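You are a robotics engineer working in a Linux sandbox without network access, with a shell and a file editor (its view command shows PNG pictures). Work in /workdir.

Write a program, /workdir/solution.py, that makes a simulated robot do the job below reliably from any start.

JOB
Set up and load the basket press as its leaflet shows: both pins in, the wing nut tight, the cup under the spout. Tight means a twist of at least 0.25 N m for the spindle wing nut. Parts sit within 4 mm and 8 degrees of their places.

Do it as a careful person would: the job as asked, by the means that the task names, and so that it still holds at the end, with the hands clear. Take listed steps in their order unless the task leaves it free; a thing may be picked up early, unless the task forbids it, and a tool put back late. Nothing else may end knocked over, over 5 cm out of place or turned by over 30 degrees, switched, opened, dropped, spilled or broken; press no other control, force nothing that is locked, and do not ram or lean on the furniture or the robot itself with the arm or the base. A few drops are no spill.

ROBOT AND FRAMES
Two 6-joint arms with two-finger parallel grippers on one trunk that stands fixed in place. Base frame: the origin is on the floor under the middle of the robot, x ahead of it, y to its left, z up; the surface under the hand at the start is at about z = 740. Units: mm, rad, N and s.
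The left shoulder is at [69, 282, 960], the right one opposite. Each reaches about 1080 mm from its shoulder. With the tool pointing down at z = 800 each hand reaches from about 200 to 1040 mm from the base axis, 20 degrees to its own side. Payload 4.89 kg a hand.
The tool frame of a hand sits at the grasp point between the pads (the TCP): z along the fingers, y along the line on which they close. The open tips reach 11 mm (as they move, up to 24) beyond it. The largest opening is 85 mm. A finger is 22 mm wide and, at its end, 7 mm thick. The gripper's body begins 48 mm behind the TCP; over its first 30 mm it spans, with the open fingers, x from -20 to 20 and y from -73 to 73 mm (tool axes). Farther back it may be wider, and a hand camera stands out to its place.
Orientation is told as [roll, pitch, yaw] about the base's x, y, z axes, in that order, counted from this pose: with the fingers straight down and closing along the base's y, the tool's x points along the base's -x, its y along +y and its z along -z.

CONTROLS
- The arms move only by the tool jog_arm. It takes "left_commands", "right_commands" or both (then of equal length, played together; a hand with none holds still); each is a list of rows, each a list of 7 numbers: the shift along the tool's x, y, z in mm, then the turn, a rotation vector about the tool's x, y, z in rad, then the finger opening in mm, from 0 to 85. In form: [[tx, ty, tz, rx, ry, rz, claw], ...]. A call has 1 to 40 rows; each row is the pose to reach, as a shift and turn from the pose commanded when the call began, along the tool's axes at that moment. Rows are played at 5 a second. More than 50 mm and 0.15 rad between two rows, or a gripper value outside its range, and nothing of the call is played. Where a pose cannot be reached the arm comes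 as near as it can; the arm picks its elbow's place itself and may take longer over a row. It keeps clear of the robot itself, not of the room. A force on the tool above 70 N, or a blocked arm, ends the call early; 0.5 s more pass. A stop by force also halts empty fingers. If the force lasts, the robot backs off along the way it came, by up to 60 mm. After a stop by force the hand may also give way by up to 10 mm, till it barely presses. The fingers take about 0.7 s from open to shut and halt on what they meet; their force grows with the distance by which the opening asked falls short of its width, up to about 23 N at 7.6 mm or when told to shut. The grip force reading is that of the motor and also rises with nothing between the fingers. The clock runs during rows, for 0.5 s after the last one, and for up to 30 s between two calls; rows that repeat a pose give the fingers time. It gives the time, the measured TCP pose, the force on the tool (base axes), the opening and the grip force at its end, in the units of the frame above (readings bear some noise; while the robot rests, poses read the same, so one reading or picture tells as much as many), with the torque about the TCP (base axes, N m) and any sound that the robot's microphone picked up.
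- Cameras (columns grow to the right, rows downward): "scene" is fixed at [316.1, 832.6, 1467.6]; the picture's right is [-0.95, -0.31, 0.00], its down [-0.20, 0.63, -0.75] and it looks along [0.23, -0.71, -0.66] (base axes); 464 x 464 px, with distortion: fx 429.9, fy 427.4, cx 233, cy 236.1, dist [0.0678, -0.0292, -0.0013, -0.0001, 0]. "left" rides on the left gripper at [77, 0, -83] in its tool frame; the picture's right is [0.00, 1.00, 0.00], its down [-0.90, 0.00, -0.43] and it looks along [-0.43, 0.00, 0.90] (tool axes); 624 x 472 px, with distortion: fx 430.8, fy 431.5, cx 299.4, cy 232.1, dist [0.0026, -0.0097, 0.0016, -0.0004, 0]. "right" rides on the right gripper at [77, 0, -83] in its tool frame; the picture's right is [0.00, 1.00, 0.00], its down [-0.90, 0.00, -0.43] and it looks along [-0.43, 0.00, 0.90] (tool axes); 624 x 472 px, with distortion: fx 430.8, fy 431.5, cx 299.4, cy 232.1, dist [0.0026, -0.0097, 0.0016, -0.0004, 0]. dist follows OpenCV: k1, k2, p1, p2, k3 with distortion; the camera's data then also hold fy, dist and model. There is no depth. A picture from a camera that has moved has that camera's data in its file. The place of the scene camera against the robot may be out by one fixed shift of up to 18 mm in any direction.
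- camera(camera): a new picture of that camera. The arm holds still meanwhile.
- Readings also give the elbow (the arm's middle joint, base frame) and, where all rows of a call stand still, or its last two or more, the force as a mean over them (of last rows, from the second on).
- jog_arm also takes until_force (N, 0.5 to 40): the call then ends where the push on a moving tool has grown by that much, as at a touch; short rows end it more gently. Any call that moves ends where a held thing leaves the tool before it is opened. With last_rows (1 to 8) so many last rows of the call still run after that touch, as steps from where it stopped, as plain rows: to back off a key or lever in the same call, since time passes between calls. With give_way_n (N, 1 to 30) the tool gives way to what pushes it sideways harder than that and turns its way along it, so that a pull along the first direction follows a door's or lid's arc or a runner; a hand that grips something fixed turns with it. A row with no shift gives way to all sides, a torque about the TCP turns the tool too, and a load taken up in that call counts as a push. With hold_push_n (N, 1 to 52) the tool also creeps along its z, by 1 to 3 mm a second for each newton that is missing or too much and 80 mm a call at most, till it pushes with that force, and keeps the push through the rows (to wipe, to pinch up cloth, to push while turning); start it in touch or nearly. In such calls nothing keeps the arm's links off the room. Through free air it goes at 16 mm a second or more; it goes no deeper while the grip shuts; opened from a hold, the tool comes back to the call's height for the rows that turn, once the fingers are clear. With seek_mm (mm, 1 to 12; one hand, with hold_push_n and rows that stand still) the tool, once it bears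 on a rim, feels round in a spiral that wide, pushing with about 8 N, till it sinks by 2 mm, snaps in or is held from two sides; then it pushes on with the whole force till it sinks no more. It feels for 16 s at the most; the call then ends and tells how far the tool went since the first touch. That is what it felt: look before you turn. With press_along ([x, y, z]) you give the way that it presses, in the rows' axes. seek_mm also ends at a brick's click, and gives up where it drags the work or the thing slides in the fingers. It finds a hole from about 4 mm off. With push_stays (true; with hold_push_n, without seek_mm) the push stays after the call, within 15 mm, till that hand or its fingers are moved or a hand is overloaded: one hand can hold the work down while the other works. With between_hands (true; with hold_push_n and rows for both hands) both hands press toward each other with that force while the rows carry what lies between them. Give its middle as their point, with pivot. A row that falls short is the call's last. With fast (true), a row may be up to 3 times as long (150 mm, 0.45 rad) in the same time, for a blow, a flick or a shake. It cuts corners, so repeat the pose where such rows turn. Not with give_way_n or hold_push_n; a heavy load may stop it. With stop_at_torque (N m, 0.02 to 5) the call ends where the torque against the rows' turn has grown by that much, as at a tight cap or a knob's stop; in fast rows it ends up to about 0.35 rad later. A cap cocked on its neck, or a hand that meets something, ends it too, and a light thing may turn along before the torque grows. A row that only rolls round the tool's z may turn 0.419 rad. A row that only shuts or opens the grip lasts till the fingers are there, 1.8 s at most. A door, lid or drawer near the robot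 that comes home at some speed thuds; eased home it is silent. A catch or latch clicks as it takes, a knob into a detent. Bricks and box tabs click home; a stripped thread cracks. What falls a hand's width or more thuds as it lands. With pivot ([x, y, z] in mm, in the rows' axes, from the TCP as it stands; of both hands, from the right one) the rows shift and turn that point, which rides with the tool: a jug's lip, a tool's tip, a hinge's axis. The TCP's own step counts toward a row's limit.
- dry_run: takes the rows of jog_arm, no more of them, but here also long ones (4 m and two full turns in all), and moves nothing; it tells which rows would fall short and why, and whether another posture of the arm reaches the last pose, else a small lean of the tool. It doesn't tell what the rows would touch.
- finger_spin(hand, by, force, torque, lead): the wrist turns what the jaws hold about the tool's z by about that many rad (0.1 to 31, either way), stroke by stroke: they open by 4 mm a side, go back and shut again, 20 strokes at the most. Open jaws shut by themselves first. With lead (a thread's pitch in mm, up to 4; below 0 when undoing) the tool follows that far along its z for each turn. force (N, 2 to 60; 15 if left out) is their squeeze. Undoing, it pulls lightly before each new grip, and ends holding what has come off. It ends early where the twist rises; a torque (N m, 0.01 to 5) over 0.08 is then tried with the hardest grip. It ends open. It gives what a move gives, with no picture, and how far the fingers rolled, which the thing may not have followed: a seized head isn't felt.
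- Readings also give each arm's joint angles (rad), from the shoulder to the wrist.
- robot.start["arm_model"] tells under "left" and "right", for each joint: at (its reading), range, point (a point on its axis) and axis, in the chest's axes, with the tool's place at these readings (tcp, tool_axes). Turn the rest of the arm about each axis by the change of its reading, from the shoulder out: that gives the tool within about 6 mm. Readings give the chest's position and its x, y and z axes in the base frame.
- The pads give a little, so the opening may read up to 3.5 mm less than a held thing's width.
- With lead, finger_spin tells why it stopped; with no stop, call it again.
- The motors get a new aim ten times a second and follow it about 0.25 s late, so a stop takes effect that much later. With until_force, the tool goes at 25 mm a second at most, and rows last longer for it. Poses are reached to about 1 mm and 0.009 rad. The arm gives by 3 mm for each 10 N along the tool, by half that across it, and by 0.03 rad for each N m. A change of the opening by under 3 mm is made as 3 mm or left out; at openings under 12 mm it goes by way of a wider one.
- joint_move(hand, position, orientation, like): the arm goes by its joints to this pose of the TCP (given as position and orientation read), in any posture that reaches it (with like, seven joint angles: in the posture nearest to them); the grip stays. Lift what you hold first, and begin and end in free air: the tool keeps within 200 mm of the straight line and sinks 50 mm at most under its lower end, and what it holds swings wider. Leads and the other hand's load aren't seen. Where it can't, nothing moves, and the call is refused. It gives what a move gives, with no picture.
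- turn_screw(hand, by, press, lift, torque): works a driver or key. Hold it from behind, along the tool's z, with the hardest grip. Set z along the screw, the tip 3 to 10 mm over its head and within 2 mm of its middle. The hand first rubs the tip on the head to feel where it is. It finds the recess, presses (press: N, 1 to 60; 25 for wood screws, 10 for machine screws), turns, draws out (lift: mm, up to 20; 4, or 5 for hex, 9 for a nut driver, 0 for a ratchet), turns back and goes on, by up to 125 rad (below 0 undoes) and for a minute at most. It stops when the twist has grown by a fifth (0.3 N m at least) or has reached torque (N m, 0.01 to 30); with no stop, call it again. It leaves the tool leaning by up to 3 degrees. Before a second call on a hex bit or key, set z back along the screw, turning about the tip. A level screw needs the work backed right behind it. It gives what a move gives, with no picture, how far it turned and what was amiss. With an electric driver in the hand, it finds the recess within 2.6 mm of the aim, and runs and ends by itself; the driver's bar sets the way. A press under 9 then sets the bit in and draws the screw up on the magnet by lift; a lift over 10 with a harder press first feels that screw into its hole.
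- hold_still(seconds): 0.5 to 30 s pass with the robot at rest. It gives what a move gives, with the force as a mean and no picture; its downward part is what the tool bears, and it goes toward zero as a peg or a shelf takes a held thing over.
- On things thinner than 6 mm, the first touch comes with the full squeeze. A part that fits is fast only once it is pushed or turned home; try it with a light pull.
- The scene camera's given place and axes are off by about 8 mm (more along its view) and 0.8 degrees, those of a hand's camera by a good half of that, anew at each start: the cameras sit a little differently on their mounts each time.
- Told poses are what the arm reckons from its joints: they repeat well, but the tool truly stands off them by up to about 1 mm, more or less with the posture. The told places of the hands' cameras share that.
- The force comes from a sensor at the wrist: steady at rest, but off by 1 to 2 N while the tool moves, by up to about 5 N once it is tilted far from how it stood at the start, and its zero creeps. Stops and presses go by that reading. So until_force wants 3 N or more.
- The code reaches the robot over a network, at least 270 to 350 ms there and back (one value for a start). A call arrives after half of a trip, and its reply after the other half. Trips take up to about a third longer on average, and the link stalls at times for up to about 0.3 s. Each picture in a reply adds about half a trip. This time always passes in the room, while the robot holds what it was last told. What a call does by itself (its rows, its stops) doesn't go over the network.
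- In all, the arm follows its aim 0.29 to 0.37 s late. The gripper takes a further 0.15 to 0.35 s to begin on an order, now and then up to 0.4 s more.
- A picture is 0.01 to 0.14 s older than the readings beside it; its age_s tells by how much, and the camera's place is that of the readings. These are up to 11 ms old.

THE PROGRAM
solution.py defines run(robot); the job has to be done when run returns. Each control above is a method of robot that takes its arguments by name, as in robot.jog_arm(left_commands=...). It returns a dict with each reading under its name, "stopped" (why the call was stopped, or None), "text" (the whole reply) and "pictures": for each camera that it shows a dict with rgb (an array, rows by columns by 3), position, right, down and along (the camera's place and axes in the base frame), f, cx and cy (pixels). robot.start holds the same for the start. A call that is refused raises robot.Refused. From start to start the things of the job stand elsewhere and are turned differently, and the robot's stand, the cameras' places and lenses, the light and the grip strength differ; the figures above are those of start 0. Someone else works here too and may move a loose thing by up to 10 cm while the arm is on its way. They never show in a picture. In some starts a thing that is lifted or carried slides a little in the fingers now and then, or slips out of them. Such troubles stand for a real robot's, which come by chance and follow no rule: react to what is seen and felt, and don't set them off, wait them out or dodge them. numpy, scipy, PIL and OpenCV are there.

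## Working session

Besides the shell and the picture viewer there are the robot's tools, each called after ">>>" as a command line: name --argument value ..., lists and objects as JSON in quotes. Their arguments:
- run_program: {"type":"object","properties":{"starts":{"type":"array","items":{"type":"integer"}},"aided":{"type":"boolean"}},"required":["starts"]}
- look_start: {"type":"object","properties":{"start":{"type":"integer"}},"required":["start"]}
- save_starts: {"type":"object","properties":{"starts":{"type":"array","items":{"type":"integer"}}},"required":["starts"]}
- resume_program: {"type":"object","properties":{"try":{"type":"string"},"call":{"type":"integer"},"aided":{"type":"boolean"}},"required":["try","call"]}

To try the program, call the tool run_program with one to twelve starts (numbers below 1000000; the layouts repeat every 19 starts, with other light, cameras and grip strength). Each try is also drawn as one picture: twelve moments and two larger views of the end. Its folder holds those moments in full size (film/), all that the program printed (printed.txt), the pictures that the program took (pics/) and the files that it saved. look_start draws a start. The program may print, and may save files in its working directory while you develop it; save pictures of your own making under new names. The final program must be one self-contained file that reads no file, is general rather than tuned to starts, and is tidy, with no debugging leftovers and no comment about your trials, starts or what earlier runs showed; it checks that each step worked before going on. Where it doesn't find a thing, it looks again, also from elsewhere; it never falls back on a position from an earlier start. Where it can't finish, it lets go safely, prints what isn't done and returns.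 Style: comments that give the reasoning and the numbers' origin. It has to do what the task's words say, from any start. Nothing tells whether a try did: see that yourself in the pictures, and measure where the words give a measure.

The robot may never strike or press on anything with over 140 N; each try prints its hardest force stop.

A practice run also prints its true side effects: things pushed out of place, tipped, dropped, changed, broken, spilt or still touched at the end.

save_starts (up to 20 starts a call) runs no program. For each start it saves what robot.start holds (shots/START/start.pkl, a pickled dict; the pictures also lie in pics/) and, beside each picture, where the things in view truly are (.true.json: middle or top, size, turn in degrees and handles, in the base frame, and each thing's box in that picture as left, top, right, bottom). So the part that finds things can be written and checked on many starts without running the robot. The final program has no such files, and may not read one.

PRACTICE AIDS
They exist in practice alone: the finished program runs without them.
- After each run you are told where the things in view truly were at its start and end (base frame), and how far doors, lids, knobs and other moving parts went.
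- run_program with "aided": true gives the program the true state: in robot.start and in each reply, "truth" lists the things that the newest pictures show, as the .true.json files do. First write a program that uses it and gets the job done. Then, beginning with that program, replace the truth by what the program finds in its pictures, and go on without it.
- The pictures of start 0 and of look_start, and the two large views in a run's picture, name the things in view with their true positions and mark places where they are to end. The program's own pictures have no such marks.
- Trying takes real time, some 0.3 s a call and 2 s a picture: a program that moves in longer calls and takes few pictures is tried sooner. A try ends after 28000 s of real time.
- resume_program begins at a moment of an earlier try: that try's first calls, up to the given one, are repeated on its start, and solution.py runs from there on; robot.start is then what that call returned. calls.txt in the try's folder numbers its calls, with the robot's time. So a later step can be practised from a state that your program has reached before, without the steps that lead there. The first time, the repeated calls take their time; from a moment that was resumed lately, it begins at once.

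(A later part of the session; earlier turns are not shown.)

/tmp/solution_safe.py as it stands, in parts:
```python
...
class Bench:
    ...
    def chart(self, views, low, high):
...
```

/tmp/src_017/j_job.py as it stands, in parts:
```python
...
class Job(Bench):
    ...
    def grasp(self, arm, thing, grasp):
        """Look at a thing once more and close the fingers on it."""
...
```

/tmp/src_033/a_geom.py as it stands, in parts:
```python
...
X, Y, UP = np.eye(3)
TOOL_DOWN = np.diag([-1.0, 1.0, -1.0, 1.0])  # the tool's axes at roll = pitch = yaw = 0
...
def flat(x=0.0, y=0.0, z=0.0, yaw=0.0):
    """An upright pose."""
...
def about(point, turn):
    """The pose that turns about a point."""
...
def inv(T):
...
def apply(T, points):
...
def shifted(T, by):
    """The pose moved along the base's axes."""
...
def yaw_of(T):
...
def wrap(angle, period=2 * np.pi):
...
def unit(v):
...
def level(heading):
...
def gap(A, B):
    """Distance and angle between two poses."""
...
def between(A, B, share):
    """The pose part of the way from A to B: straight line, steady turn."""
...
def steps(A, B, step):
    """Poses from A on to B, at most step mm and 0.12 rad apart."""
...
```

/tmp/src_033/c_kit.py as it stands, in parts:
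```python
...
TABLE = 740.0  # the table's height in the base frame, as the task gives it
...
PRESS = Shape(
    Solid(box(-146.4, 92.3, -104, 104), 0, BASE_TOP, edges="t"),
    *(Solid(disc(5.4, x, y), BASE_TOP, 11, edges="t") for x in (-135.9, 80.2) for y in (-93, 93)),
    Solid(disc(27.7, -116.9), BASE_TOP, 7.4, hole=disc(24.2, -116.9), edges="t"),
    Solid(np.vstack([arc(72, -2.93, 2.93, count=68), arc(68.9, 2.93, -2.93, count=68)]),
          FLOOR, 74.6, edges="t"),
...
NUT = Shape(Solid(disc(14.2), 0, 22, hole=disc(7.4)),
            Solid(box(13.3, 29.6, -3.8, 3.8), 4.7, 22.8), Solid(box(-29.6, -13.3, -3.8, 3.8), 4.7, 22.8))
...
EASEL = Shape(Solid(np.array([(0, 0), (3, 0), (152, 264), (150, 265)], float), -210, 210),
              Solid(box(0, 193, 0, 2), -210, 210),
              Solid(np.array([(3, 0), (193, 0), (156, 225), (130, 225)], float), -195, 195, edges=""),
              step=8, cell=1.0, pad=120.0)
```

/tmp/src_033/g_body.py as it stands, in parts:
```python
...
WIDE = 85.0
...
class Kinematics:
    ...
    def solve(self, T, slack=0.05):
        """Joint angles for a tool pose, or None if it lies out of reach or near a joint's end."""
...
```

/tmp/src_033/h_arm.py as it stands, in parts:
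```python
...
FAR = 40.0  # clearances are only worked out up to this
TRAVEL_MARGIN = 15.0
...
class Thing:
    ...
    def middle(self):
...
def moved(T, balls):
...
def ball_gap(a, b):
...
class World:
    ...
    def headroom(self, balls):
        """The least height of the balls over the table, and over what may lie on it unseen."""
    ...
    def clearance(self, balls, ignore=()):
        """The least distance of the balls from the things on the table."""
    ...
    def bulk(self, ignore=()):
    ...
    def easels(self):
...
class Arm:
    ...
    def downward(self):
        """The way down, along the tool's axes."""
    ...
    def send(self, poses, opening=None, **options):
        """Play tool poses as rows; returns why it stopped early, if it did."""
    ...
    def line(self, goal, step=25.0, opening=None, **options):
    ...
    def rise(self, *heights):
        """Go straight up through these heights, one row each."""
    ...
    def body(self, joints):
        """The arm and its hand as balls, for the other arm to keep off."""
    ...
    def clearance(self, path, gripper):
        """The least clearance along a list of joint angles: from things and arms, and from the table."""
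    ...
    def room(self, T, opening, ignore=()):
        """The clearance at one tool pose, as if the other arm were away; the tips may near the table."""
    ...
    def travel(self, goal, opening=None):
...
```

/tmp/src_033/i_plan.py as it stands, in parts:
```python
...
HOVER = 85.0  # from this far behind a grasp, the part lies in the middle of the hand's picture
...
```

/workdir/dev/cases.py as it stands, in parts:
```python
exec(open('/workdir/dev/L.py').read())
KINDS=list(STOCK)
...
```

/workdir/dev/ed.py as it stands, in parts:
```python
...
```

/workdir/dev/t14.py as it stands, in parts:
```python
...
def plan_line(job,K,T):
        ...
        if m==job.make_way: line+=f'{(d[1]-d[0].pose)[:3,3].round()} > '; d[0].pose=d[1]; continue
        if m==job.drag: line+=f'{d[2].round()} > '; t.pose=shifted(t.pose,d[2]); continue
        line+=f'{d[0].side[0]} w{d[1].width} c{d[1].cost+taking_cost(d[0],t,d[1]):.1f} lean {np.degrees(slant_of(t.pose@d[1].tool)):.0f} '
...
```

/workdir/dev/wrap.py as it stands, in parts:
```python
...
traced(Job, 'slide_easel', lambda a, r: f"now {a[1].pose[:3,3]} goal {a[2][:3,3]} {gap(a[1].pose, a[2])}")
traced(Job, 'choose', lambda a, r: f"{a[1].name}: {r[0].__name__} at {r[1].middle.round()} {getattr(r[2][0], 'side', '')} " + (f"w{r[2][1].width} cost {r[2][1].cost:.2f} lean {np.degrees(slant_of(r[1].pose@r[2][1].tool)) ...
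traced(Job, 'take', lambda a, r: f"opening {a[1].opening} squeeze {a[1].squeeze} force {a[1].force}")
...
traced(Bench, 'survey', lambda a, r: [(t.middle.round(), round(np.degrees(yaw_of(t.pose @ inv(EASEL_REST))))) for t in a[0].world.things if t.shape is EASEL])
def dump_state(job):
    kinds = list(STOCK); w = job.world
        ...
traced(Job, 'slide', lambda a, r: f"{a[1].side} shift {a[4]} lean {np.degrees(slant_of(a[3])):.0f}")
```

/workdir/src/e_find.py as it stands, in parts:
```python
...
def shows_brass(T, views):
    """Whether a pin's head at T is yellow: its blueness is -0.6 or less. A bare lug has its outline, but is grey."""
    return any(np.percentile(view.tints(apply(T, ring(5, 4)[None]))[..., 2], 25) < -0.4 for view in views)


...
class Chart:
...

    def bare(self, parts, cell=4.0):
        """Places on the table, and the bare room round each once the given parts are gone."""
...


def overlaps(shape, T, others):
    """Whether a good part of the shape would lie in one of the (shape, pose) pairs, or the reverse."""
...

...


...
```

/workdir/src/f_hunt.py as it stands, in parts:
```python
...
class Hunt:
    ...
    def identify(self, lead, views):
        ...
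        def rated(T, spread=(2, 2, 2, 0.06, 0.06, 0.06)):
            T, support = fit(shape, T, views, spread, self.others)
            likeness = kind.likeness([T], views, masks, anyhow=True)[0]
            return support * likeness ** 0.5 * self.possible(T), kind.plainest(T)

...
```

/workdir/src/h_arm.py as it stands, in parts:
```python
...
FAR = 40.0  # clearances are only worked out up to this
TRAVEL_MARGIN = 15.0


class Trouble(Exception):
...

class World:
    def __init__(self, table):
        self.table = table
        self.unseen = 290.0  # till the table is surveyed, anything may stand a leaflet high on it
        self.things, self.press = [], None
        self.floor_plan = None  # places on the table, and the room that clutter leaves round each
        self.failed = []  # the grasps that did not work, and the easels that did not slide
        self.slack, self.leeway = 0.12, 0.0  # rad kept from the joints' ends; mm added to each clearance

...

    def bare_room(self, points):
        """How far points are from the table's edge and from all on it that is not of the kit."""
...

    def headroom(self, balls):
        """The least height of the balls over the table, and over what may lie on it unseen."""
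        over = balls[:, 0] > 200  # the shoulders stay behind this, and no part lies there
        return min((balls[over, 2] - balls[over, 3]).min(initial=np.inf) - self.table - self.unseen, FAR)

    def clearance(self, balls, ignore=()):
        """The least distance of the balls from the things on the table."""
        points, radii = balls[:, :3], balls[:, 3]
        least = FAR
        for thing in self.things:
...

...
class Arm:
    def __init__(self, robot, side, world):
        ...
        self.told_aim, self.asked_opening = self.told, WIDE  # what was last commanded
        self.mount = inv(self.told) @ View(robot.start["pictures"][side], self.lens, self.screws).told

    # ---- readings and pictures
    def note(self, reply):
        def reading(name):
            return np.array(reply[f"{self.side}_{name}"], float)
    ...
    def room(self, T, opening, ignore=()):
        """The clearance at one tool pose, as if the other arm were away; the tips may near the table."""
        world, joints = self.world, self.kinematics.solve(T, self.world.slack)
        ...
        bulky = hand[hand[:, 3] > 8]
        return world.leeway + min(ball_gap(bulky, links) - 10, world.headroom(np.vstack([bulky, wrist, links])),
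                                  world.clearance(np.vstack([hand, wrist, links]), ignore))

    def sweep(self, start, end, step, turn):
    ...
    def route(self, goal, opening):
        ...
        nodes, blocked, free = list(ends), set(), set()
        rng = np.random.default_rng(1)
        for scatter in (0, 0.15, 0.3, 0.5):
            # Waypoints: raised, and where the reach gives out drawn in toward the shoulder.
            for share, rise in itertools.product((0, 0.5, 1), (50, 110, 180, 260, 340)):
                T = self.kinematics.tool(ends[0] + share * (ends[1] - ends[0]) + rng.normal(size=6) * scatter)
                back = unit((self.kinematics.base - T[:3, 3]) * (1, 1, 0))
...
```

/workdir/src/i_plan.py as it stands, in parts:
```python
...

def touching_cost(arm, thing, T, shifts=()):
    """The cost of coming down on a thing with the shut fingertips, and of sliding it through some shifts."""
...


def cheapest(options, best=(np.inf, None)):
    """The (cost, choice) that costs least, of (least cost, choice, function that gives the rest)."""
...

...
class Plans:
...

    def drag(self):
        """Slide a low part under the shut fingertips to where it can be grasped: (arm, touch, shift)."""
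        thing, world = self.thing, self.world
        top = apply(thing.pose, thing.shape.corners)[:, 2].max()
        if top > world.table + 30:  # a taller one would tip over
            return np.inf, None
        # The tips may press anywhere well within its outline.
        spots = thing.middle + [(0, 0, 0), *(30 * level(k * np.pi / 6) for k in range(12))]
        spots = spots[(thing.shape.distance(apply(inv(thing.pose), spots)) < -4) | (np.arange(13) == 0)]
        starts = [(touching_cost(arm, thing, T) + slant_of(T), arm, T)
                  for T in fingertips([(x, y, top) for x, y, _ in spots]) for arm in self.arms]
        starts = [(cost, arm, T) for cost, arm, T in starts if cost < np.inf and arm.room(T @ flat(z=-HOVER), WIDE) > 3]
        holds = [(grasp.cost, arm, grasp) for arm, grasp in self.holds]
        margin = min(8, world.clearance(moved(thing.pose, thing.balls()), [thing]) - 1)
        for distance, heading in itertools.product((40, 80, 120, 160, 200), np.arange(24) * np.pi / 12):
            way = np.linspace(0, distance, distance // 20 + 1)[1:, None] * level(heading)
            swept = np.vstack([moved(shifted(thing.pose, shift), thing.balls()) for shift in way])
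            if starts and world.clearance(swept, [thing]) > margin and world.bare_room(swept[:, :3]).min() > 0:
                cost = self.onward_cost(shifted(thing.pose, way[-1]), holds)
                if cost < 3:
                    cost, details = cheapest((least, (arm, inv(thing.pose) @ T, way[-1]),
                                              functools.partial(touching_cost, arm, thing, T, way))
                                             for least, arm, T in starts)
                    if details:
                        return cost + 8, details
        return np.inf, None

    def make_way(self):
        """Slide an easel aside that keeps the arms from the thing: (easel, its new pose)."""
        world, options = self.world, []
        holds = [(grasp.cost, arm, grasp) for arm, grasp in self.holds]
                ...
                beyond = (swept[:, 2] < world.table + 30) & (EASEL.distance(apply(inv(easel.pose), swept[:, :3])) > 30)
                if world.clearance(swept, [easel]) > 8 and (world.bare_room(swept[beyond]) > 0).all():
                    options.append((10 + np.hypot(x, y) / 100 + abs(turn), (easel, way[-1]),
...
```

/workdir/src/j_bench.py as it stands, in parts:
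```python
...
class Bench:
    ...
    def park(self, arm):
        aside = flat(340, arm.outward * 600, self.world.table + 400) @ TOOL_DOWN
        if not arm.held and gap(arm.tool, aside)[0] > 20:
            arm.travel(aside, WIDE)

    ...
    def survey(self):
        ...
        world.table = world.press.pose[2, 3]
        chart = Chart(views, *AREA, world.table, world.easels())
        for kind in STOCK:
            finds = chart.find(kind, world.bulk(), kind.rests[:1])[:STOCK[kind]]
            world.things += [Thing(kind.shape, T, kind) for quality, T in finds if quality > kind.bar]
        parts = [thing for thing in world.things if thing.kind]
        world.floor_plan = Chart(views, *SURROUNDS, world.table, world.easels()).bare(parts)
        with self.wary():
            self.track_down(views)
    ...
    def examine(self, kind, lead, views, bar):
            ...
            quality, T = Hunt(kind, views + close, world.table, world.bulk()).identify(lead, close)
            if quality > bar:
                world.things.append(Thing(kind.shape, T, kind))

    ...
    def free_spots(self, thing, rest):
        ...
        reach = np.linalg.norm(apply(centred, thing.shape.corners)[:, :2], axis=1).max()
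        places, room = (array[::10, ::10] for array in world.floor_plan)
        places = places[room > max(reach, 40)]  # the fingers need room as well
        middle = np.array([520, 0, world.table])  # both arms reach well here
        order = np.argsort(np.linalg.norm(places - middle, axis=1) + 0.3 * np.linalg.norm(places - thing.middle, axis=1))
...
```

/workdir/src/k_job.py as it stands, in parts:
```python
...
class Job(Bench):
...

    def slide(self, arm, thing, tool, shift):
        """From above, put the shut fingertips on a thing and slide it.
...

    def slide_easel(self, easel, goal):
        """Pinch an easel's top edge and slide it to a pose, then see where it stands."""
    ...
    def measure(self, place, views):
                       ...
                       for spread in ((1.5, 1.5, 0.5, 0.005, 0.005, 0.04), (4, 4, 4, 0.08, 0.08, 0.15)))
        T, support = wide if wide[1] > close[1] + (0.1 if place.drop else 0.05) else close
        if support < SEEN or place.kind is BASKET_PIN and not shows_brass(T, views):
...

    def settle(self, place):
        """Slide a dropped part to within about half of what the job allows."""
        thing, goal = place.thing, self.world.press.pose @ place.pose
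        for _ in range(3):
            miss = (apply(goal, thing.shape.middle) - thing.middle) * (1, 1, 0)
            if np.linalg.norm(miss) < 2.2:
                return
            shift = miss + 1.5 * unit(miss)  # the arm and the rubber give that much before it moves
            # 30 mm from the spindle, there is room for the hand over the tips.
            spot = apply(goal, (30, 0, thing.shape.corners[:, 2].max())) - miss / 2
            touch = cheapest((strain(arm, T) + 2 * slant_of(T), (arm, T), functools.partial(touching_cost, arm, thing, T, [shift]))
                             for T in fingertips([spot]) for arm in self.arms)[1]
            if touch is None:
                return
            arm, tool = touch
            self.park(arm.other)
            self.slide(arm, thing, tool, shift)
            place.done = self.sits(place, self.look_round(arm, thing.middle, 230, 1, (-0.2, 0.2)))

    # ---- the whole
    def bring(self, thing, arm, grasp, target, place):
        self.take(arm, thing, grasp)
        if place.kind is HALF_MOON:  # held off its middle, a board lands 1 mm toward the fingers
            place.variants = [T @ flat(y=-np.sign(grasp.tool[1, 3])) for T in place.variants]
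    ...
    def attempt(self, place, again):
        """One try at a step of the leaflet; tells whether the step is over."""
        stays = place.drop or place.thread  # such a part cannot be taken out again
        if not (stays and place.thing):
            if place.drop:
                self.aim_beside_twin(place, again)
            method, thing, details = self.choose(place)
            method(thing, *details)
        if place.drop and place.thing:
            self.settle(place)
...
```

```bash
cd /workdir && grep "\] fit half-moon" runs/035_start114/trace.txt | awk -F'[][ ]' '$2==274 || $2==268' | cut -c1-120; cat src/a_geom.py | sed -n 20,103p; python - <<'E'
import cv2,glob,numpy as np
f=sorted(glob.glob('/workdir/runs/035_start114/fit_274_*board.png')); print(len(f))
ims=[cv2.resize(cv2.imread(g)[90:370,160:460],None,fx=2.2,fy=2.2,interpolation=cv2.INTER_NEAREST) for g in (f[1],f[7])]
cv2.imwrite('/workdir/view/a.png',np.hstack(ims))
E
```

```text
[268 785s] fit half-moon board 3v sup 0.83 moved [1.78 0.68 0.11] [-0.01 -0.11 2.6 ]
[268 785s] fit half-moon board 3v sup 0.83 moved [ 1.51 -0.55 0.11] [-0. -0.11 -0.23]
[268 785s] fit half-moon board 3v sup 0.83 moved [ 1.3 -1.77 0.12] [ 0. -0.11 -3.06]
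[268 785s] fit half-moon board 3v sup 0.83 moved [-1.15 1.24 0.1 ] [-0.02 -0.12 2.6 ]
[268 785s] fit half-moon board 3v sup 0.83 moved [-1.42 0.02 0.1 ] [-0.01 -0.12 -0.23]
[268 785s] fit half-moon board 3v sup 0.83 moved [-1.64 -1.21 0.11] [-0. -0.12 -3.06]
[268 785s] fit half-moon board 3v sup 0.83 moved [1.83 0.66 0.19] [-0.04 -0.61 2.63]
[268 785s] fit half-moon board 3v sup 0.83 moved [ 1.56 -0.58 0.2 ] [-0.02 -0.61 -0.24]
[268 785s] fit half-moon board 3v sup 0.83 moved [ 1.34 -1.83 0.2 ] [-0.01 -0.62 -3.09]
[268 785s] fit half-moon board 3v sup 0.83 moved [-1.11 1.23 0.19] [-0.05 -0.62 2.63]
[268 785s] fit half-moon board 3v sup 0.83 moved [-1.39 -0.01 0.19] [-0.04 -0.62 -0.24]
[268 785s] fit half-moon board 3v sup 0.83 moved [-1.6 -1.27 0.2 ] [-0.01 -0.63 -3.1 ]
[274 806s] fit half-moon board 1v sup 0.69 moved [ 2.78 -2.85 0.31] [-0.01 -0.01 2.89]
[274 806s] fit half-moon board 1v sup 0.69 moved [ 2.53 -4.02 0.29] [-0.01 -0.01 0.15]
[274 806s] fit half-moon board 1v sup 0.70 moved [ 2.35 -5.21 0.26] [-0.01 -0.01 -2.61]
[274 806s] fit half-moon board 1v sup 0.70 moved [-0.12 -2.29 0.24] [-0.01 -0.02 2.88]
[274 806s] fit half-moon board 1v sup 0.70 moved [-0.36 -3.44 0.22] [-0.01 -0.02 0.17]
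[274 806s] fit half-moon board 1v sup 0.69 moved [-0.54 -4.6 0.19] [-0.01 -0.02 -2.52]
[274 806s] fit half-moon board 1v sup 0.85 moved [ 3.52 -3.11 -0.54] [ 0.59 -5.35 3.11]
[274 806s] fit half-moon board 1v sup 0.83 moved [ 3.24 -4.41 -0.61] [ 1.11 -5.51 0.32]
[274 806s] fit half-moon board 1v sup 0.84 moved [ 3.04 -5.5 -0.5 ] [ 0.13 -5.38 -2.68]
[274 806s] fit half-moon board 1v sup 0.71 moved [-0.17 -2.3 0.66] [-0.18 -0.42 2.9 ]
[274 806s] fit half-moon board 1v sup 0.85 moved [ 0.32 -3.71 -0.56] [ 0.53 -5.42 0.23]
[274 806s] fit half-moon board 1v sup 0.85 moved [ 0.11 -4.91 -0.58] [ 0.22 -5.34 -2.67]
def pose(position=(0, 0, 0), turn=(0, 0, 0)):
    """A pose from a position and a rotation vector."""
    T = np.eye(4)
    T[:3, :3] = cv2.Rodrigues(np.array(turn, float))[0]
    T[:3, 3] = position
    return T


def flat(x=0.0, y=0.0, z=0.0, yaw=0.0):
    """An upright pose."""
    return pose((x, y, z), (0, 0, yaw))


def about(point, turn):
    """The pose that turns about a point."""
    return pose(point, turn) @ pose(-np.array(point))


def inv(T):
    out = np.eye(4)
    out[:3, :3] = T[:3, :3].T
    out[:3, 3] = -T[:3, :3].T @ T[:3, 3]
    return out


def apply(T, points):
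    return np.asarray(points, float) @ T[:3, :3].T + T[:3, 3]


def shifted(T, by):
    """The pose moved along the base's axes."""
    out = T.copy()
    out[:3, 3] += by
    return out


def turn_of(T):
    return Rotation.from_matrix(T[:3, :3]).as_rotvec()


def twist_of(T):
    return np.r_[T[:3, 3], turn_of(T)]


def yaw_of(T):
    return np.arctan2(T[1, 0] - T[0, 1], T[0, 0] + T[1, 1])


def tilt_of(T):
    return np.arccos(np.clip(T[2, 2], -1, 1))


def wrap(angle, period=2 * np.pi):
    return (angle + period / 2) % period - period / 2


def unit(v):
    v = np.asarray(v, float)
    return v / np.maximum(np.linalg.norm(v, axis=-1, keepdims=True), 1e-9)


def level(heading):
    return np.array([np.cos(heading), np.sin(heading), 0])


def gap(A, B):
    """Distance and angle between two poses."""
    D = inv(A) @ B
    return np.linalg.norm(D[:3, 3]), np.linalg.norm(turn_of(D))


def between(A, B, share):
    """The pose part of the way from A to B: straight line, steady turn."""
    D = inv(A) @ B
    return A @ pose(D[:3, 3] * share, turn_of(D) * share)


def steps(A, B, step):
    """Poses from A on to B, at most step mm and 0.12 rad apart."""
    distance, angle = gap(A, B)
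    count = int(max(distance / step, angle / 0.12)) + 1
    return [between(A, B, (k + 1) / count) for k in range(count)]


12
```

View /workdir/view/a.png

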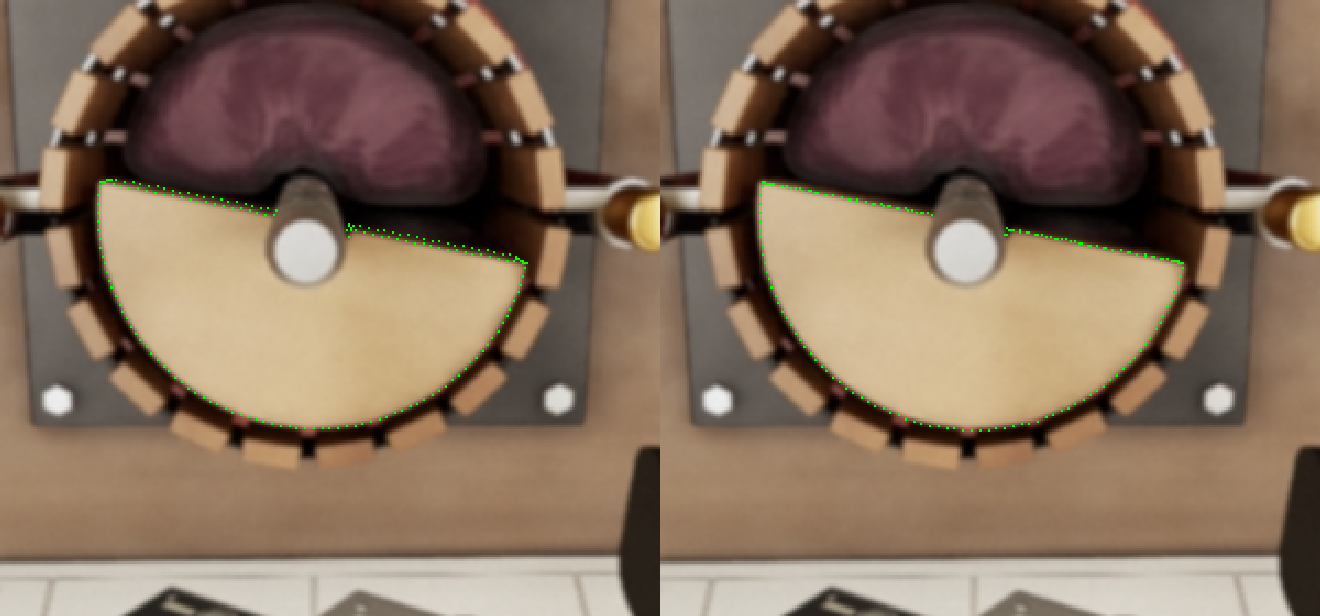

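```bash
cd /workdir && cp -r src /tmp/src_035 && cat > /tmp/e.py <<'E'
exec(open('/workdir/dev/ed.py').read())
# 1, 2: the search for a missing part
sub('j','''        chart = Chart(views, *AREA, world.table, world.easels())
        for kind in filter(self.missing, STOCK):''','''        chart = Chart(views, *AREA, world.table, world.bulk())  # it may lie where most views are blocked
        for kind in filter(self.missing, STOCK):''')
sub('j','''            if quality > bar:
''','''            if quality > bar and (kind is not BASKET_PIN or shows_brass(T, close)):
''')
sub('e','''its blueness is -0.6 or less. A bare lug has its outline, but is grey."""''','''its blueness is -0.6 or less. Bare lugs and bolts are grey."""''')
# 7: upside down
sub('f','''            likeness = kind.likeness([T], views, masks, anyhow=True)[0]
''','''            # Only a half tells by its colours which way up it is. Of the others, the lower end is merely darker.
            ways_up = [T] if kind in HALVES else [T, T @ about(shape.middle, np.pi * X)]
            likeness = kind.likeness(ways_up, views, masks, anyhow=True).max()
''')
# 3: tall clutter
sub('h','''TRAVEL_MARGIN = 15.0
''','''TRAVEL_MARGIN = 15.0
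TALLEST = 290.0  # nothing on the table is taller than a leaflet on its easel
''')
sub('h','''        self.unseen = 290.0  # till the table is surveyed, anything may stand a leaflet high on it
''','''        self.unseen = TALLEST  # the height of what may stand on the table without being known
''')
sub('h','''        self.floor_plan = None  # places on the table, and the room that clutter leaves round each
''','''        self.floor_plan = None
''')
span('h','    def bare_room(self, points):','    def clearance(self, balls, ignore=()):','''    def headroom(self, balls):
        """The least height of the balls over the table, and over what may stand on it unseen."""
        balls = balls[balls[:, 0] > 200]  # the shoulders stay behind this, and no part lies there
        heights = self.unseen
        if self.unseen and self.floor_plan:  # a foreign thing with a broad foot may be a stand with rods
            heights = np.where(self.floor_plan.broad_room(balls) < balls[:, 3] + TRAVEL_MARGIN, TALLEST, heights)
        return (balls[:, 2] - balls[:, 3] - self.table - heights).min(initial=FAR)

''')
sub('h','''class World:''','''class FloorPlan:
    """Where the table is bare, apart from the known things on it."""
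    CELL = 4.0

    def __init__(self, chart, things):
        self.places, bare = chart.grid(self.CELL), chart.bare(self.CELL)
        for thing in things:
            if thing.kind:  # a part will go, with its shadow and what it hides
                bare |= np.linalg.norm((self.places - thing.middle)[..., :2], axis=2) < thing.shape.radius + 12
        self.room, foreign = self.distances(~bare), ~bare
        for thing in things:
            if not thing.kind:
                feet = apply(inv(thing.pose), self.places[foreign])
                foreign[foreign] = thing.shape.distance(feet) > 50
        self.broad = self.distances(self.distances(~foreign) > 35) - 35

    def distances(self, cells):
        """How far each place is from the marked cells, and from the plan's border."""
        return ndimage.distance_transform_edt(np.pad(~cells, 1))[1:-1, 1:-1] * self.CELL

    def read(self, field, points):
        return ndimage.map_coordinates(field, (points[:, :2] - self.places[0, 0, :2]).T / self.CELL, order=0)

    def bare_room(self, points):
        """How far points are from the table's edge and from all on it but the loose parts."""
        return self.read(self.room, points)

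    def broad_room(self, points):
        """How far points are from unknown things that are over 70 mm wide."""
        return self.read(self.broad, points)


class World:''')
span('e','    def bare(self, parts, cell=4.0):','def overlaps(','''    def bare(self, cell):
        """Per cell, whether most views show plain wood there."""
        odd, plain = 0, 0
        for view, (colour, seen) in zip(self.views, self.laid_out(cell, 0)):
            tints = tint(colour) - view.lens.wood
            slope = np.hypot(*np.gradient(tints[..., 0]))
            strange = (np.abs(tints[..., 1:]).max(2) > 0.09) | (slope > 0.1)
            odd, plain = odd + seen * strange, plain + seen * ~strange
        return plain > odd


''')
sub('j','''        parts = [thing for thing in world.things if thing.kind]
        world.floor_plan = Chart(views, *SURROUNDS, world.table, world.easels()).bare(parts)
''','''        world.floor_plan = FloorPlan(Chart(views, *SURROUNDS, world.table, world.easels()), world.things)
''')
sub('j','''        places, room = (array[::10, ::10] for array in world.floor_plan)
        places = places[room > max(reach, 40)]  # the fingers need room as well
''','''        places = world.floor_plan.places[::10, ::10].reshape(-1, 3)
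        places = places[world.floor_plan.bare_room(places) > max(reach, 40)]  # the fingers need room as well
''')
sub('i','(world.bare_room(swept[beyond]) > 0).all()','(world.floor_plan.bare_room(swept[beyond]) > 0).all()')
# 8: the parked arm
sub('h','''        self.mount = inv(self.told) @ View(robot.start["pictures"][side], self.lens, self.screws).told
''','''        self.mount = inv(self.told) @ View(robot.start["pictures"][side], self.lens, self.screws).told
        self.aside = flat(340, self.outward * 600, TABLE + 400) @ TOOL_DOWN  # where it waits for the other
        self.parked = self.body(self.kinematics.solve(self.aside))
        self.rng = np.random.default_rng(1)
''')
sub('h','''"""The clearance at one tool pose, as if the other arm were away; the tips may near the table."""''','''"""The clearance at one tool pose, with the other arm parked; the tips may near the table."""''')
sub('h','''        return world.leeway + min(ball_gap(bulky, links) - 10, world.headroom(np.vstack([bulky, wrist, links])),
                                  world.clearance(np.vstack([hand, wrist, links]), ignore))
''','''        body = np.vstack([bulky, wrist, links])
        return world.leeway + min(ball_gap(bulky, links) - 10, ball_gap(body, self.other.parked) - FAR, world.headroom(body),
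                                  world.clearance(np.vstack([hand, wrist, links]), ignore))
''')
sub('h','''        rng = np.random.default_rng(1)
        for scatter in (0, 0.15''','''        for scatter in (0, 0.15''')
sub('h','+ rng.normal(size=6) * scatter','+ self.rng.normal(size=6) * scatter')
sub('j','''        aside = flat(340, arm.outward * 600, self.world.table + 400) @ TOOL_DOWN
        if not arm.held and gap(arm.tool, aside)[0] > 20:
            arm.travel(aside, WIDE)''','''        if not arm.held and gap(arm.tool, arm.aside)[0] > 20:
            arm.travel(arm.aside, WIDE)''')
# 6: dragging what has fallen
span('i','def touching_cost(','def cheapest(','''def summits(thing, spots):
    """The points at which the shut fingertips would come to bear on a thing, over those spots where they would."""
    heights = thing.middle[2] + np.arange(thing.shape.radius, -thing.shape.radius, -1)
    for x, y, _ in spots:
        layers = np.array([ring(5, z) + (x, y, 0) for z in heights]).reshape(-1, 3)
        inside = thing.shape.distance(apply(inv(thing.pose), layers)) < 0.5
        if inside.reshape(len(heights), -1).any(0).all():
            yield x, y, layers[inside.argmax(), 2]


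def touching_cost(arm, thing, T, motions=()):
    """The cost of coming down on a thing with the shut fingertips, and of sliding it through some motions."""
    cost = strain(arm, T)
    stations = [(shifted(T, height * UP), ()) for height in (9, 35, 70)]
    for tool, ignore in stations + [(motion @ T, [thing]) for motion in (np.eye(4), *motions)]:
        if cost < np.inf:
            cost += tightness(arm.room(tool, 0, ignore))
    return cost


''')
span('i','    def drag(self):','    def make_way(self):','''    def drag(self):
        """Slide a part under the shut fingertips: (arm, touch, motion).

        An upright one goes to where it can be grasped. A fallen one goes into the open, where
        it no longer leans on anything.
        """
        thing, world = self.thing, self.world
        fallen = not thing.kind.upright(thing.pose)
        if not fallen and apply(thing.pose, thing.shape.corners)[:, 2].max() > world.table + 30:  # it would tip over
            return np.inf, None
        spots = thing.middle + [(0, 0, 0), *(30 * level(k * np.pi / 6) for k in range(12))]
        starts = [(touching_cost(arm, thing, T) + slant_of(T), arm, T)
                  for T in fingertips(summits(thing, spots)) for arm in self.arms]
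        starts = [(cost, arm, T) for cost, arm, T in starts if cost < np.inf and arm.room(T @ flat(z=-HOVER), WIDE) > 3]
        holds = [(grasp.cost, arm, grasp) for arm, grasp in self.holds]
        margin = min(8, world.clearance(moved(thing.pose, thing.balls()), [thing]) - 1)
        for distance, heading in itertools.product((40, 80, 120, 160, 200), np.arange(24) * np.pi / 12):
            way = [pose(share * level(heading)) for share in range(10, distance + 1, 10)]
            swept = [moved(motion @ thing.pose, thing.balls()) for motion in way]
            if (starts and world.clearance(np.vstack(swept), [thing]) > margin
                    and world.floor_plan.bare_room(np.vstack(swept[3:])).min() > 0):
                if world.clearance(swept[-1], [thing]) > 25 if fallen else self.onward_cost(way[-1] @ thing.pose, holds) < 3:
                    cost, details = cheapest((least, (arm, inv(thing.pose) @ T, way[-1]),
                                              functools.partial(touching_cost, arm, thing, T, way[1::2]))
                                             for least, arm, T in starts)
                    if details:
                        return cost + 8, details
        return np.inf, None

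''')
span('k','    def slide(self, arm, thing, tool, shift):','    def slide_easel(','''    def slide(self, arm, thing, tool, motion):
        """From above, put the shut fingertips on a thing and slide it through a level motion.

        Pressing with 6 N, their rubber holds better than the thing's underside does.
        """
        arm.travel(shifted(tool, 70 * UP), 0)
        if arm.line(shifted(tool, -5 * UP), step=4, until_force=4) and arm.tool[2, 3] < tool[2, 3] + 8:
            start, end = arm.aim, motion @ arm.aim
            rows = steps(start, end, max(0.7, gap(start, end)[0] / 30))
            arm.send([start] * 3 + rows + rows[-1:] * 3, hold_push_n=6, press_along=arm.downward())
            thing.pose = shifted(motion @ thing.pose, (arm.tool - end)[:3, 3] * (1, 1, 0))
        arm.rise(3, 8, 20, 45, 70)

    def drag(self, thing, arm, touch, motion):
        self.approach(arm, thing, thing.pose @ touch)
        self.slide(arm, thing, thing.pose @ touch, motion)
        if not thing.kind.upright(thing.pose):  # it may lie quite otherwise now
            self.world.things.remove(thing)
        self.review(thing.middle)

''')
sub('k','''wide[1] > close[1] + (0.1 if place.drop else 0.05) else close''','''wide[1] > close[1] + (0.2 if place.drop else 0.05) else close''')
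span('k','    def settle(self, place):','    # ---- the whole','''    def settle(self, place):
        """Slide and turn a dropped part to within about half of what the job allows."""
        thing, goal = place.thing, self.world.press.pose @ place.pose
        for _ in range(3):
            miss, turn = (apply(goal, thing.shape.middle) - thing.middle) * (1, 1, 0), yaw_of(inv(thing.pose) @ goal)
            if np.linalg.norm(miss) < 2.2 and abs(turn) < 0.08:
                return
            # The arm and the rubber give by 1.5 mm before it moves.
            motion = shifted(about(thing.middle, turn * UP), miss + 1.5 * unit(miss))
            # 30 mm from the spindle, there is room for the hand over the tips.
            spot = apply(goal, (30, 0, thing.shape.corners[:, 2].max())) - miss / 2
            touch = cheapest((strain(arm, T) + 2 * slant_of(T), (arm, T), functools.partial(touching_cost, arm, thing, T, [motion]))
                             for T in fingertips([spot]) for arm in self.arms)[1]
            if touch is None:
                return
            arm, tool = touch
            self.park(arm.other)
            start = thing.pose
            self.slide(arm, thing, tool, motion)
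            thing.pose = between(start, thing.pose, 0.5)  # it may have followed or not
            place.done = self.sits(place, self.look_round(arm, thing.middle, 230, 1, (-0.2, 0.2)))

''')
# a part that has fallen into its place
sub('k','''        stays = place.drop or place.thread  # such a part cannot be taken out again
''','''        stays = place.drop or place.thread  # such a part cannot be taken out again
        for thing in self.world.things:
            loose = thing.kind is place.kind and not (thing.place or place.thing)
            if loose and np.less(place.error(inv(self.world.press.pose) @ thing.pose), (20, 0.5)).all():
                thing.place, place.thing = place, thing  # it has fallen into its place
                place.done = self.sits(place, self.look_at(thing.middle, 230, 2)) and not place.thread
''')
sub('k','''        if not (stays and place.thing):
''','''        if not (place.done or stays and place.thing):
''')
E
python /tmp/e.py && grep -n "floor_plan\|bare_room\|\.bare(" dev/*.py src/*.py | cut -c1-170
```

```text
dev/t10.py:7:        pickle.dump(Chart(views,*AREA,740,w.easels()).bare([t for t in w.things if t.kind]),open(f,'wb'))
dev/t10.py:8:    w.floor_plan=pickle.load(open(f,'rb')); return j
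dev/t12.py:9:    w.press=w.things[0]; w.floor_plan=S['plan']
dev/t12.py:13:    places,room=w.floor_plan; im=np.repeat(np.clip(room*3+80*(room>0),0,255).astype(np.uint8)[...,None],3,2)
dev/t14.py:11:            plans[c['run']]=Chart(c['survey'],*AREA,c['table'],[b for b in bulk if b[0] is EASEL]).bare([Thing(KINDS[k].shape,U) for k,U,i in c['first']])
dev/t14.py:22:    w.press=w.things[0]; w.floor_plan=f['plan']
dev/t15.py:22:        if c<.6 and w.bare_room(apply(T,K.shape.middle)[None])[0]>=0 and T[0,3]>220:
dev/wrap.py:90:                lens=[(vars(a.lens), a.mount) for a in job.arms], plan=[x.astype(np.float32) for x in w.floor_plan], calls=STATE['calls'], start={k: v for 
dev/wrap.py:97:    w.press = w.things[0]; w.floor_plan = S['plan']; STATE['calls'] = S['calls']
src/h_arm.py:62:        self.places, bare = chart.grid(self.CELL), chart.bare(self.CELL)
src/h_arm.py:80:    def bare_room(self, points):
src/h_arm.py:94:        self.floor_plan = None
src/h_arm.py:111:        if self.unseen and self.floor_plan:  # a foreign thing with a broad foot may be a stand with rods
src/h_arm.py:112:            heights = np.where(self.floor_plan.broad_room(balls) < balls[:, 3] + TRAVEL_MARGIN, TALLEST, heights)
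src/i_plan.py:381:                    and world.floor_plan.bare_room(np.vstack(swept[3:])).min() > 0):
src/i_plan.py:407:                if world.clearance(swept, [easel]) > 8 and (world.floor_plan.bare_room(swept[beyond]) > 0).all():
src/j_bench.py:103:        world.floor_plan = FloorPlan(Chart(views, *SURROUNDS, world.table, world.easels()), world.things)
src/j_bench.py:210:        places = world.floor_plan.places[::10, ::10].reshape(-1, 3)
src/j_bench.py:211:        places = places[world.floor_plan.bare_room(places) > max(reach, 40)]  # the fingers need room as well
```

```bash
cd /workdir && python - <<'E'
import re
SHIM='''
def plan_from(plan, things):
    class C:
        grid = staticmethod(lambda cell: np.array(plan[0], float)); bare = staticmethod(lambda cell: np.array(plan[1]) > 0)
    return FloorPlan(C, [t for t in things if not t.kind and t.shape in (PRESS, EASEL)])
'''
s=open('dev/wrap.py').read()
s=s.replace("plan=[x.astype(np.float32) for x in w.floor_plan]","plan=[x.astype(np.float32) for x in (w.floor_plan.places, w.floor_plan.room)]").replace("w.floor_plan = S['plan']","w.floor_plan = plan_from(S['plan'], w.things)").replace("def dump_state(",SHIM+"def dump_state(")
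s=s.replace('''f"{a[1].side} shift {a[4]} lean''','''f"{a[1].side} motion {(a[4] @ a[3] - a[3])[:3, 3]} {np.degrees(yaw_of(a[4])):.0f} lean''').replace('''else f"{r[2][-1]}"))''','''else brief(r[2][-1])))''')
open('dev/wrap.py','w').write(s)
open('dev/L.py','a').write(SHIM)
for f,a,b in (('t10',"w.floor_plan=pickle.load(open(f,'rb'))","w.floor_plan=plan_from(pickle.load(open(f,'rb')),w.things)"),('t12',"w.floor_plan=S['plan']","w.floor_plan=plan_from(S['plan'],w.things)"),('t12',"places,room=w.floor_plan","places,room=w.floor_plan.places,w.floor_plan.room"),('t14',"w.floor_plan=f['plan']","w.floor_plan=plan_from(f['plan'],w.things)"),('t15',"w.bare_room","w.floor_plan.bare_room"),('t14',"line+=f'{d[2].round()} > '; t.pose=shifted(t.pose,d[2])","line+=f'{d[2][:3,3].round()} > '; t.pose=d[2]@t.pose")):
    s=open(f'dev/{f}.py').read(); assert a in s,(f,a); open(f'dev/{f}.py','w').write(s.replace(a,b))
E
cat > /tmp/a.py <<'E'
_s=open("/workdir/dev/t15.py").read(); exec(_s[:_s.rindex("if __na"+"me__")])
t0=time.time()
job=real_job('035_start114',7); w=job.world
T=pose([497.25,-87.57,740.33],np.radians([-63.55,-10.74,-146.42]))
w.things=[t for t in w.things if t.place or t.kind is not HALF_MOON]
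print(plan_line(job,HALF_MOON,T),time.time()-t0)
job=real_job('035_start113',3); w=job.world
T=flat(736,-82,750,np.radians(41))@pose(turn=(0,np.radians(97),0))@flat(z=7)
print(apply(T,[(0,0,17),(0,0,-32)]))
print(plan_line(job,BASKET_PIN,T),time.time()-t0)
job=real_job('035_start118',11); w=job.world
T=flat(777.6,-304.6,740,np.radians(19.9))@about(NUT.middle,np.pi*X); w.things=[t for t in w.things if t.kind is not WING_NUT]
print(plan_line(job,WING_NUT,T),time.time()-t0)
ims=[]
for r in ('035_start113','035_start116','035_start119','033_start109'):
    w=real_job(r,0).world; f=w.floor_plan; im=np.zeros((*f.room.shape,3),np.uint8); im[f.room>0]=(120,150,190); im[f.broad<0]=(0,0,255); ims.append(im[::-1,::-1])
tile(ims,2)
E
python /tmp/a.py
```

```text
drag [ 20. -35.   0.] > drag [-20. -35.   0.] > drag [20. 35.  0.] > drag [-20. -35.   0.] >  67.6510968208313
[[753.98 -66.37 747.08]
 [717.27 -98.28 753.05]]
move_over r w14 c1.7 lean 16 > bring r w14 c0.8 lean 20  72.92038798332214
pass_over r w28.4 c0.6 lean 0  75.0264995098114
```

View /workdir/view/a.png

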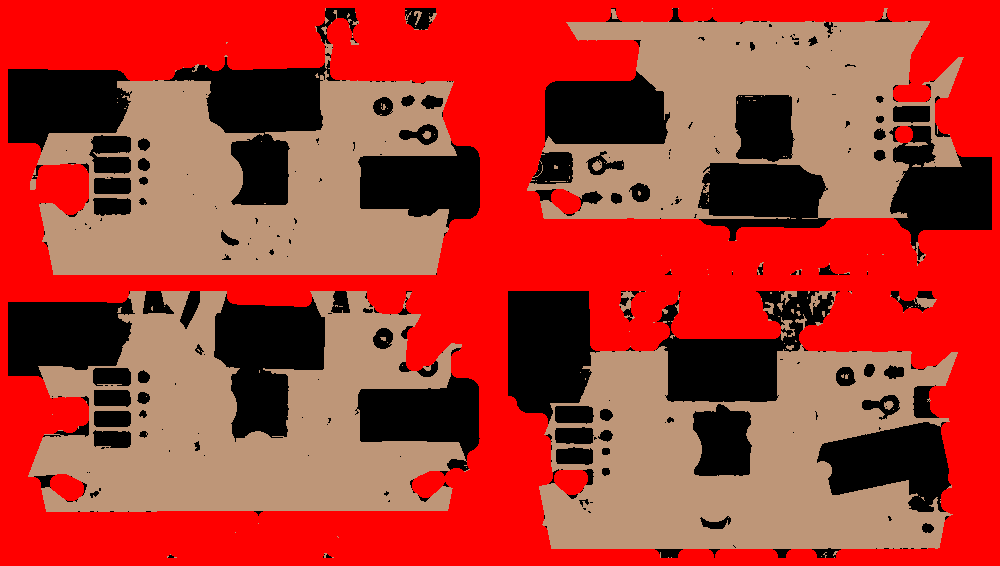

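```bash
cd /workdir && python - <<'E'
exec(open('/workdir/dev/ed.py').read())
sub('h','''        self.room, foreign = self.distances(~bare), ~bare
''','''        self.room, foreign = self.distances(~bare), ndimage.median_filter(~bare, 5)
''')
E
grep -h "left the tool" runs/0{26,3[0-5]}_*/trace.txt | sed 's/F \[.*op/op/; s/(.*hand).*left the tool//' | cut -c1-110; ls dev
```

```text
[140 414s] jog_arm left 35 {} [571.6 -68.3 905.8] opped in row 9 ; the comman heard: thud
[199 563s] jog_arm left 8 {} [321.1 -99.6 855. ] opped in row 8 ; the comman
[286 787s] jog_arm left 17 {} [549.7 57. 960.8] opped in row 9 ; the comman heard: thud
[75 240s] jog_arm left 8 {} [375.1 457.7 913.8] opped in row 8 ; the comman
[190 583s] jog_arm right 23 {} [ 783.1 -164.5 896.8] opped in row 6 ; the comma heard: thud
[104 315s] jog_arm right 37 {} [498.3 -48.8 851.7] opped in row 10 ; the comm heard: thud
[140 398s] jog_arm left 34 {} [562. -90.1 877.9] opped in row 5 ; the comman
[188 551s] jog_arm left 8 {} [407.5 353.3 873.9] opped in row 8 ; the comman
[356 965s] jog_arm right 19 {} [ 799.2 -155.2 942.2] opped in row 6 ; the comma heard: thud
[461 1244s] jog_arm right 17 {} [509. 71.8 872.9] opped in row 15 ; the comm heard: thud
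[489 1346s] jog_arm left 8 {} [428.5 465.8 856.9] opped in row 8 ; the comman
[118 363s] jog_arm right 34 {} [555.5 -58.8 869.3] opped in row 6 ; the comma heard: thud
[183 566s] jog_arm left 8 {} [552.3 -76.2 858.1] opped in row 8 ; the comman heard: thud
[255 785s] jog_arm left 8 {} [419. 505.9 884.5] opped in row 8 ; the comman
[275 695s] jog_arm left 8 {} [ 500.1 -113.7 840. ] opped in row 7 ; the comman
[388 996s] jog_arm left 8 {} [758.5 464.5 875.5] opped in row 8 ; the comman heard: thud
[185 533s] jog_arm left 25 {} [687.8 360.2 966.7] opped in row 10 ; the comma heard: thud
[226 652s] jog_arm left 8 {} [517.7 -81.9 841.1] opped in row 8 ; the comman
[307 904s] jog_arm left 28 {} [548.7 -92.1 906.2] opped in row 7 ; the comman heard: thud
[79 250s] jog_arm left 16 {} [575.1 83.8 974.3] opped in row 4 ; the comman heard: thud
[102 308s] jog_arm right 8 {} [ 481.8 -278. 858.5] opped in row 8 ; the comma heard: thud, thud
[230 634s] jog_arm left 15 {} [485.5 -73.9 930. ] opped in row 6 ; the comman heard: thud
[361 991s] jog_arm right 8 {} [ 784.9 -415.8 859.7] opped in row 8 ; the comma
[318 818s] jog_arm right 8 {} [ 827.3 -372.2 844. ] opped in row 7 ; the comma
L.py
alltruth.pkl
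b1.py
b2.py
b3.py
bagfit.py
bagfit2.py
bagset.py
build.py
c1.py
c2.py
c3.py
c4.py
c5.py
cal0.pkl
cal1.pkl
calls.py
cases.py
drops.py
e1.py
e2.py
e3.py
ed.py
ends.py
f1.py
f2.py
fake.py
found.pkl
grip.py
leant.py
lib0.py
log.pkl
log0.pkl
log1.pkl
map.py
meas.py
meas2.py
meas3.py
mem.py
montage.py
n1.py
pack.py
pins.py
pinset.py
replay.py
shapes_try.py
slips.py
surv
survey.py
t1.py
t10.py
t11.py
t12.py
t13.py
t14.py
t15.py
t2.py
t3.py
t4.py
t5.py
t6.py
t7.py
t8.py
t9.py
tk.py
tr.py
vis0.py
wrap.py
x_bag.py
x_drop.py
x_drops.py
x_nudge.py
x_nut.py
x_nut2.py
```

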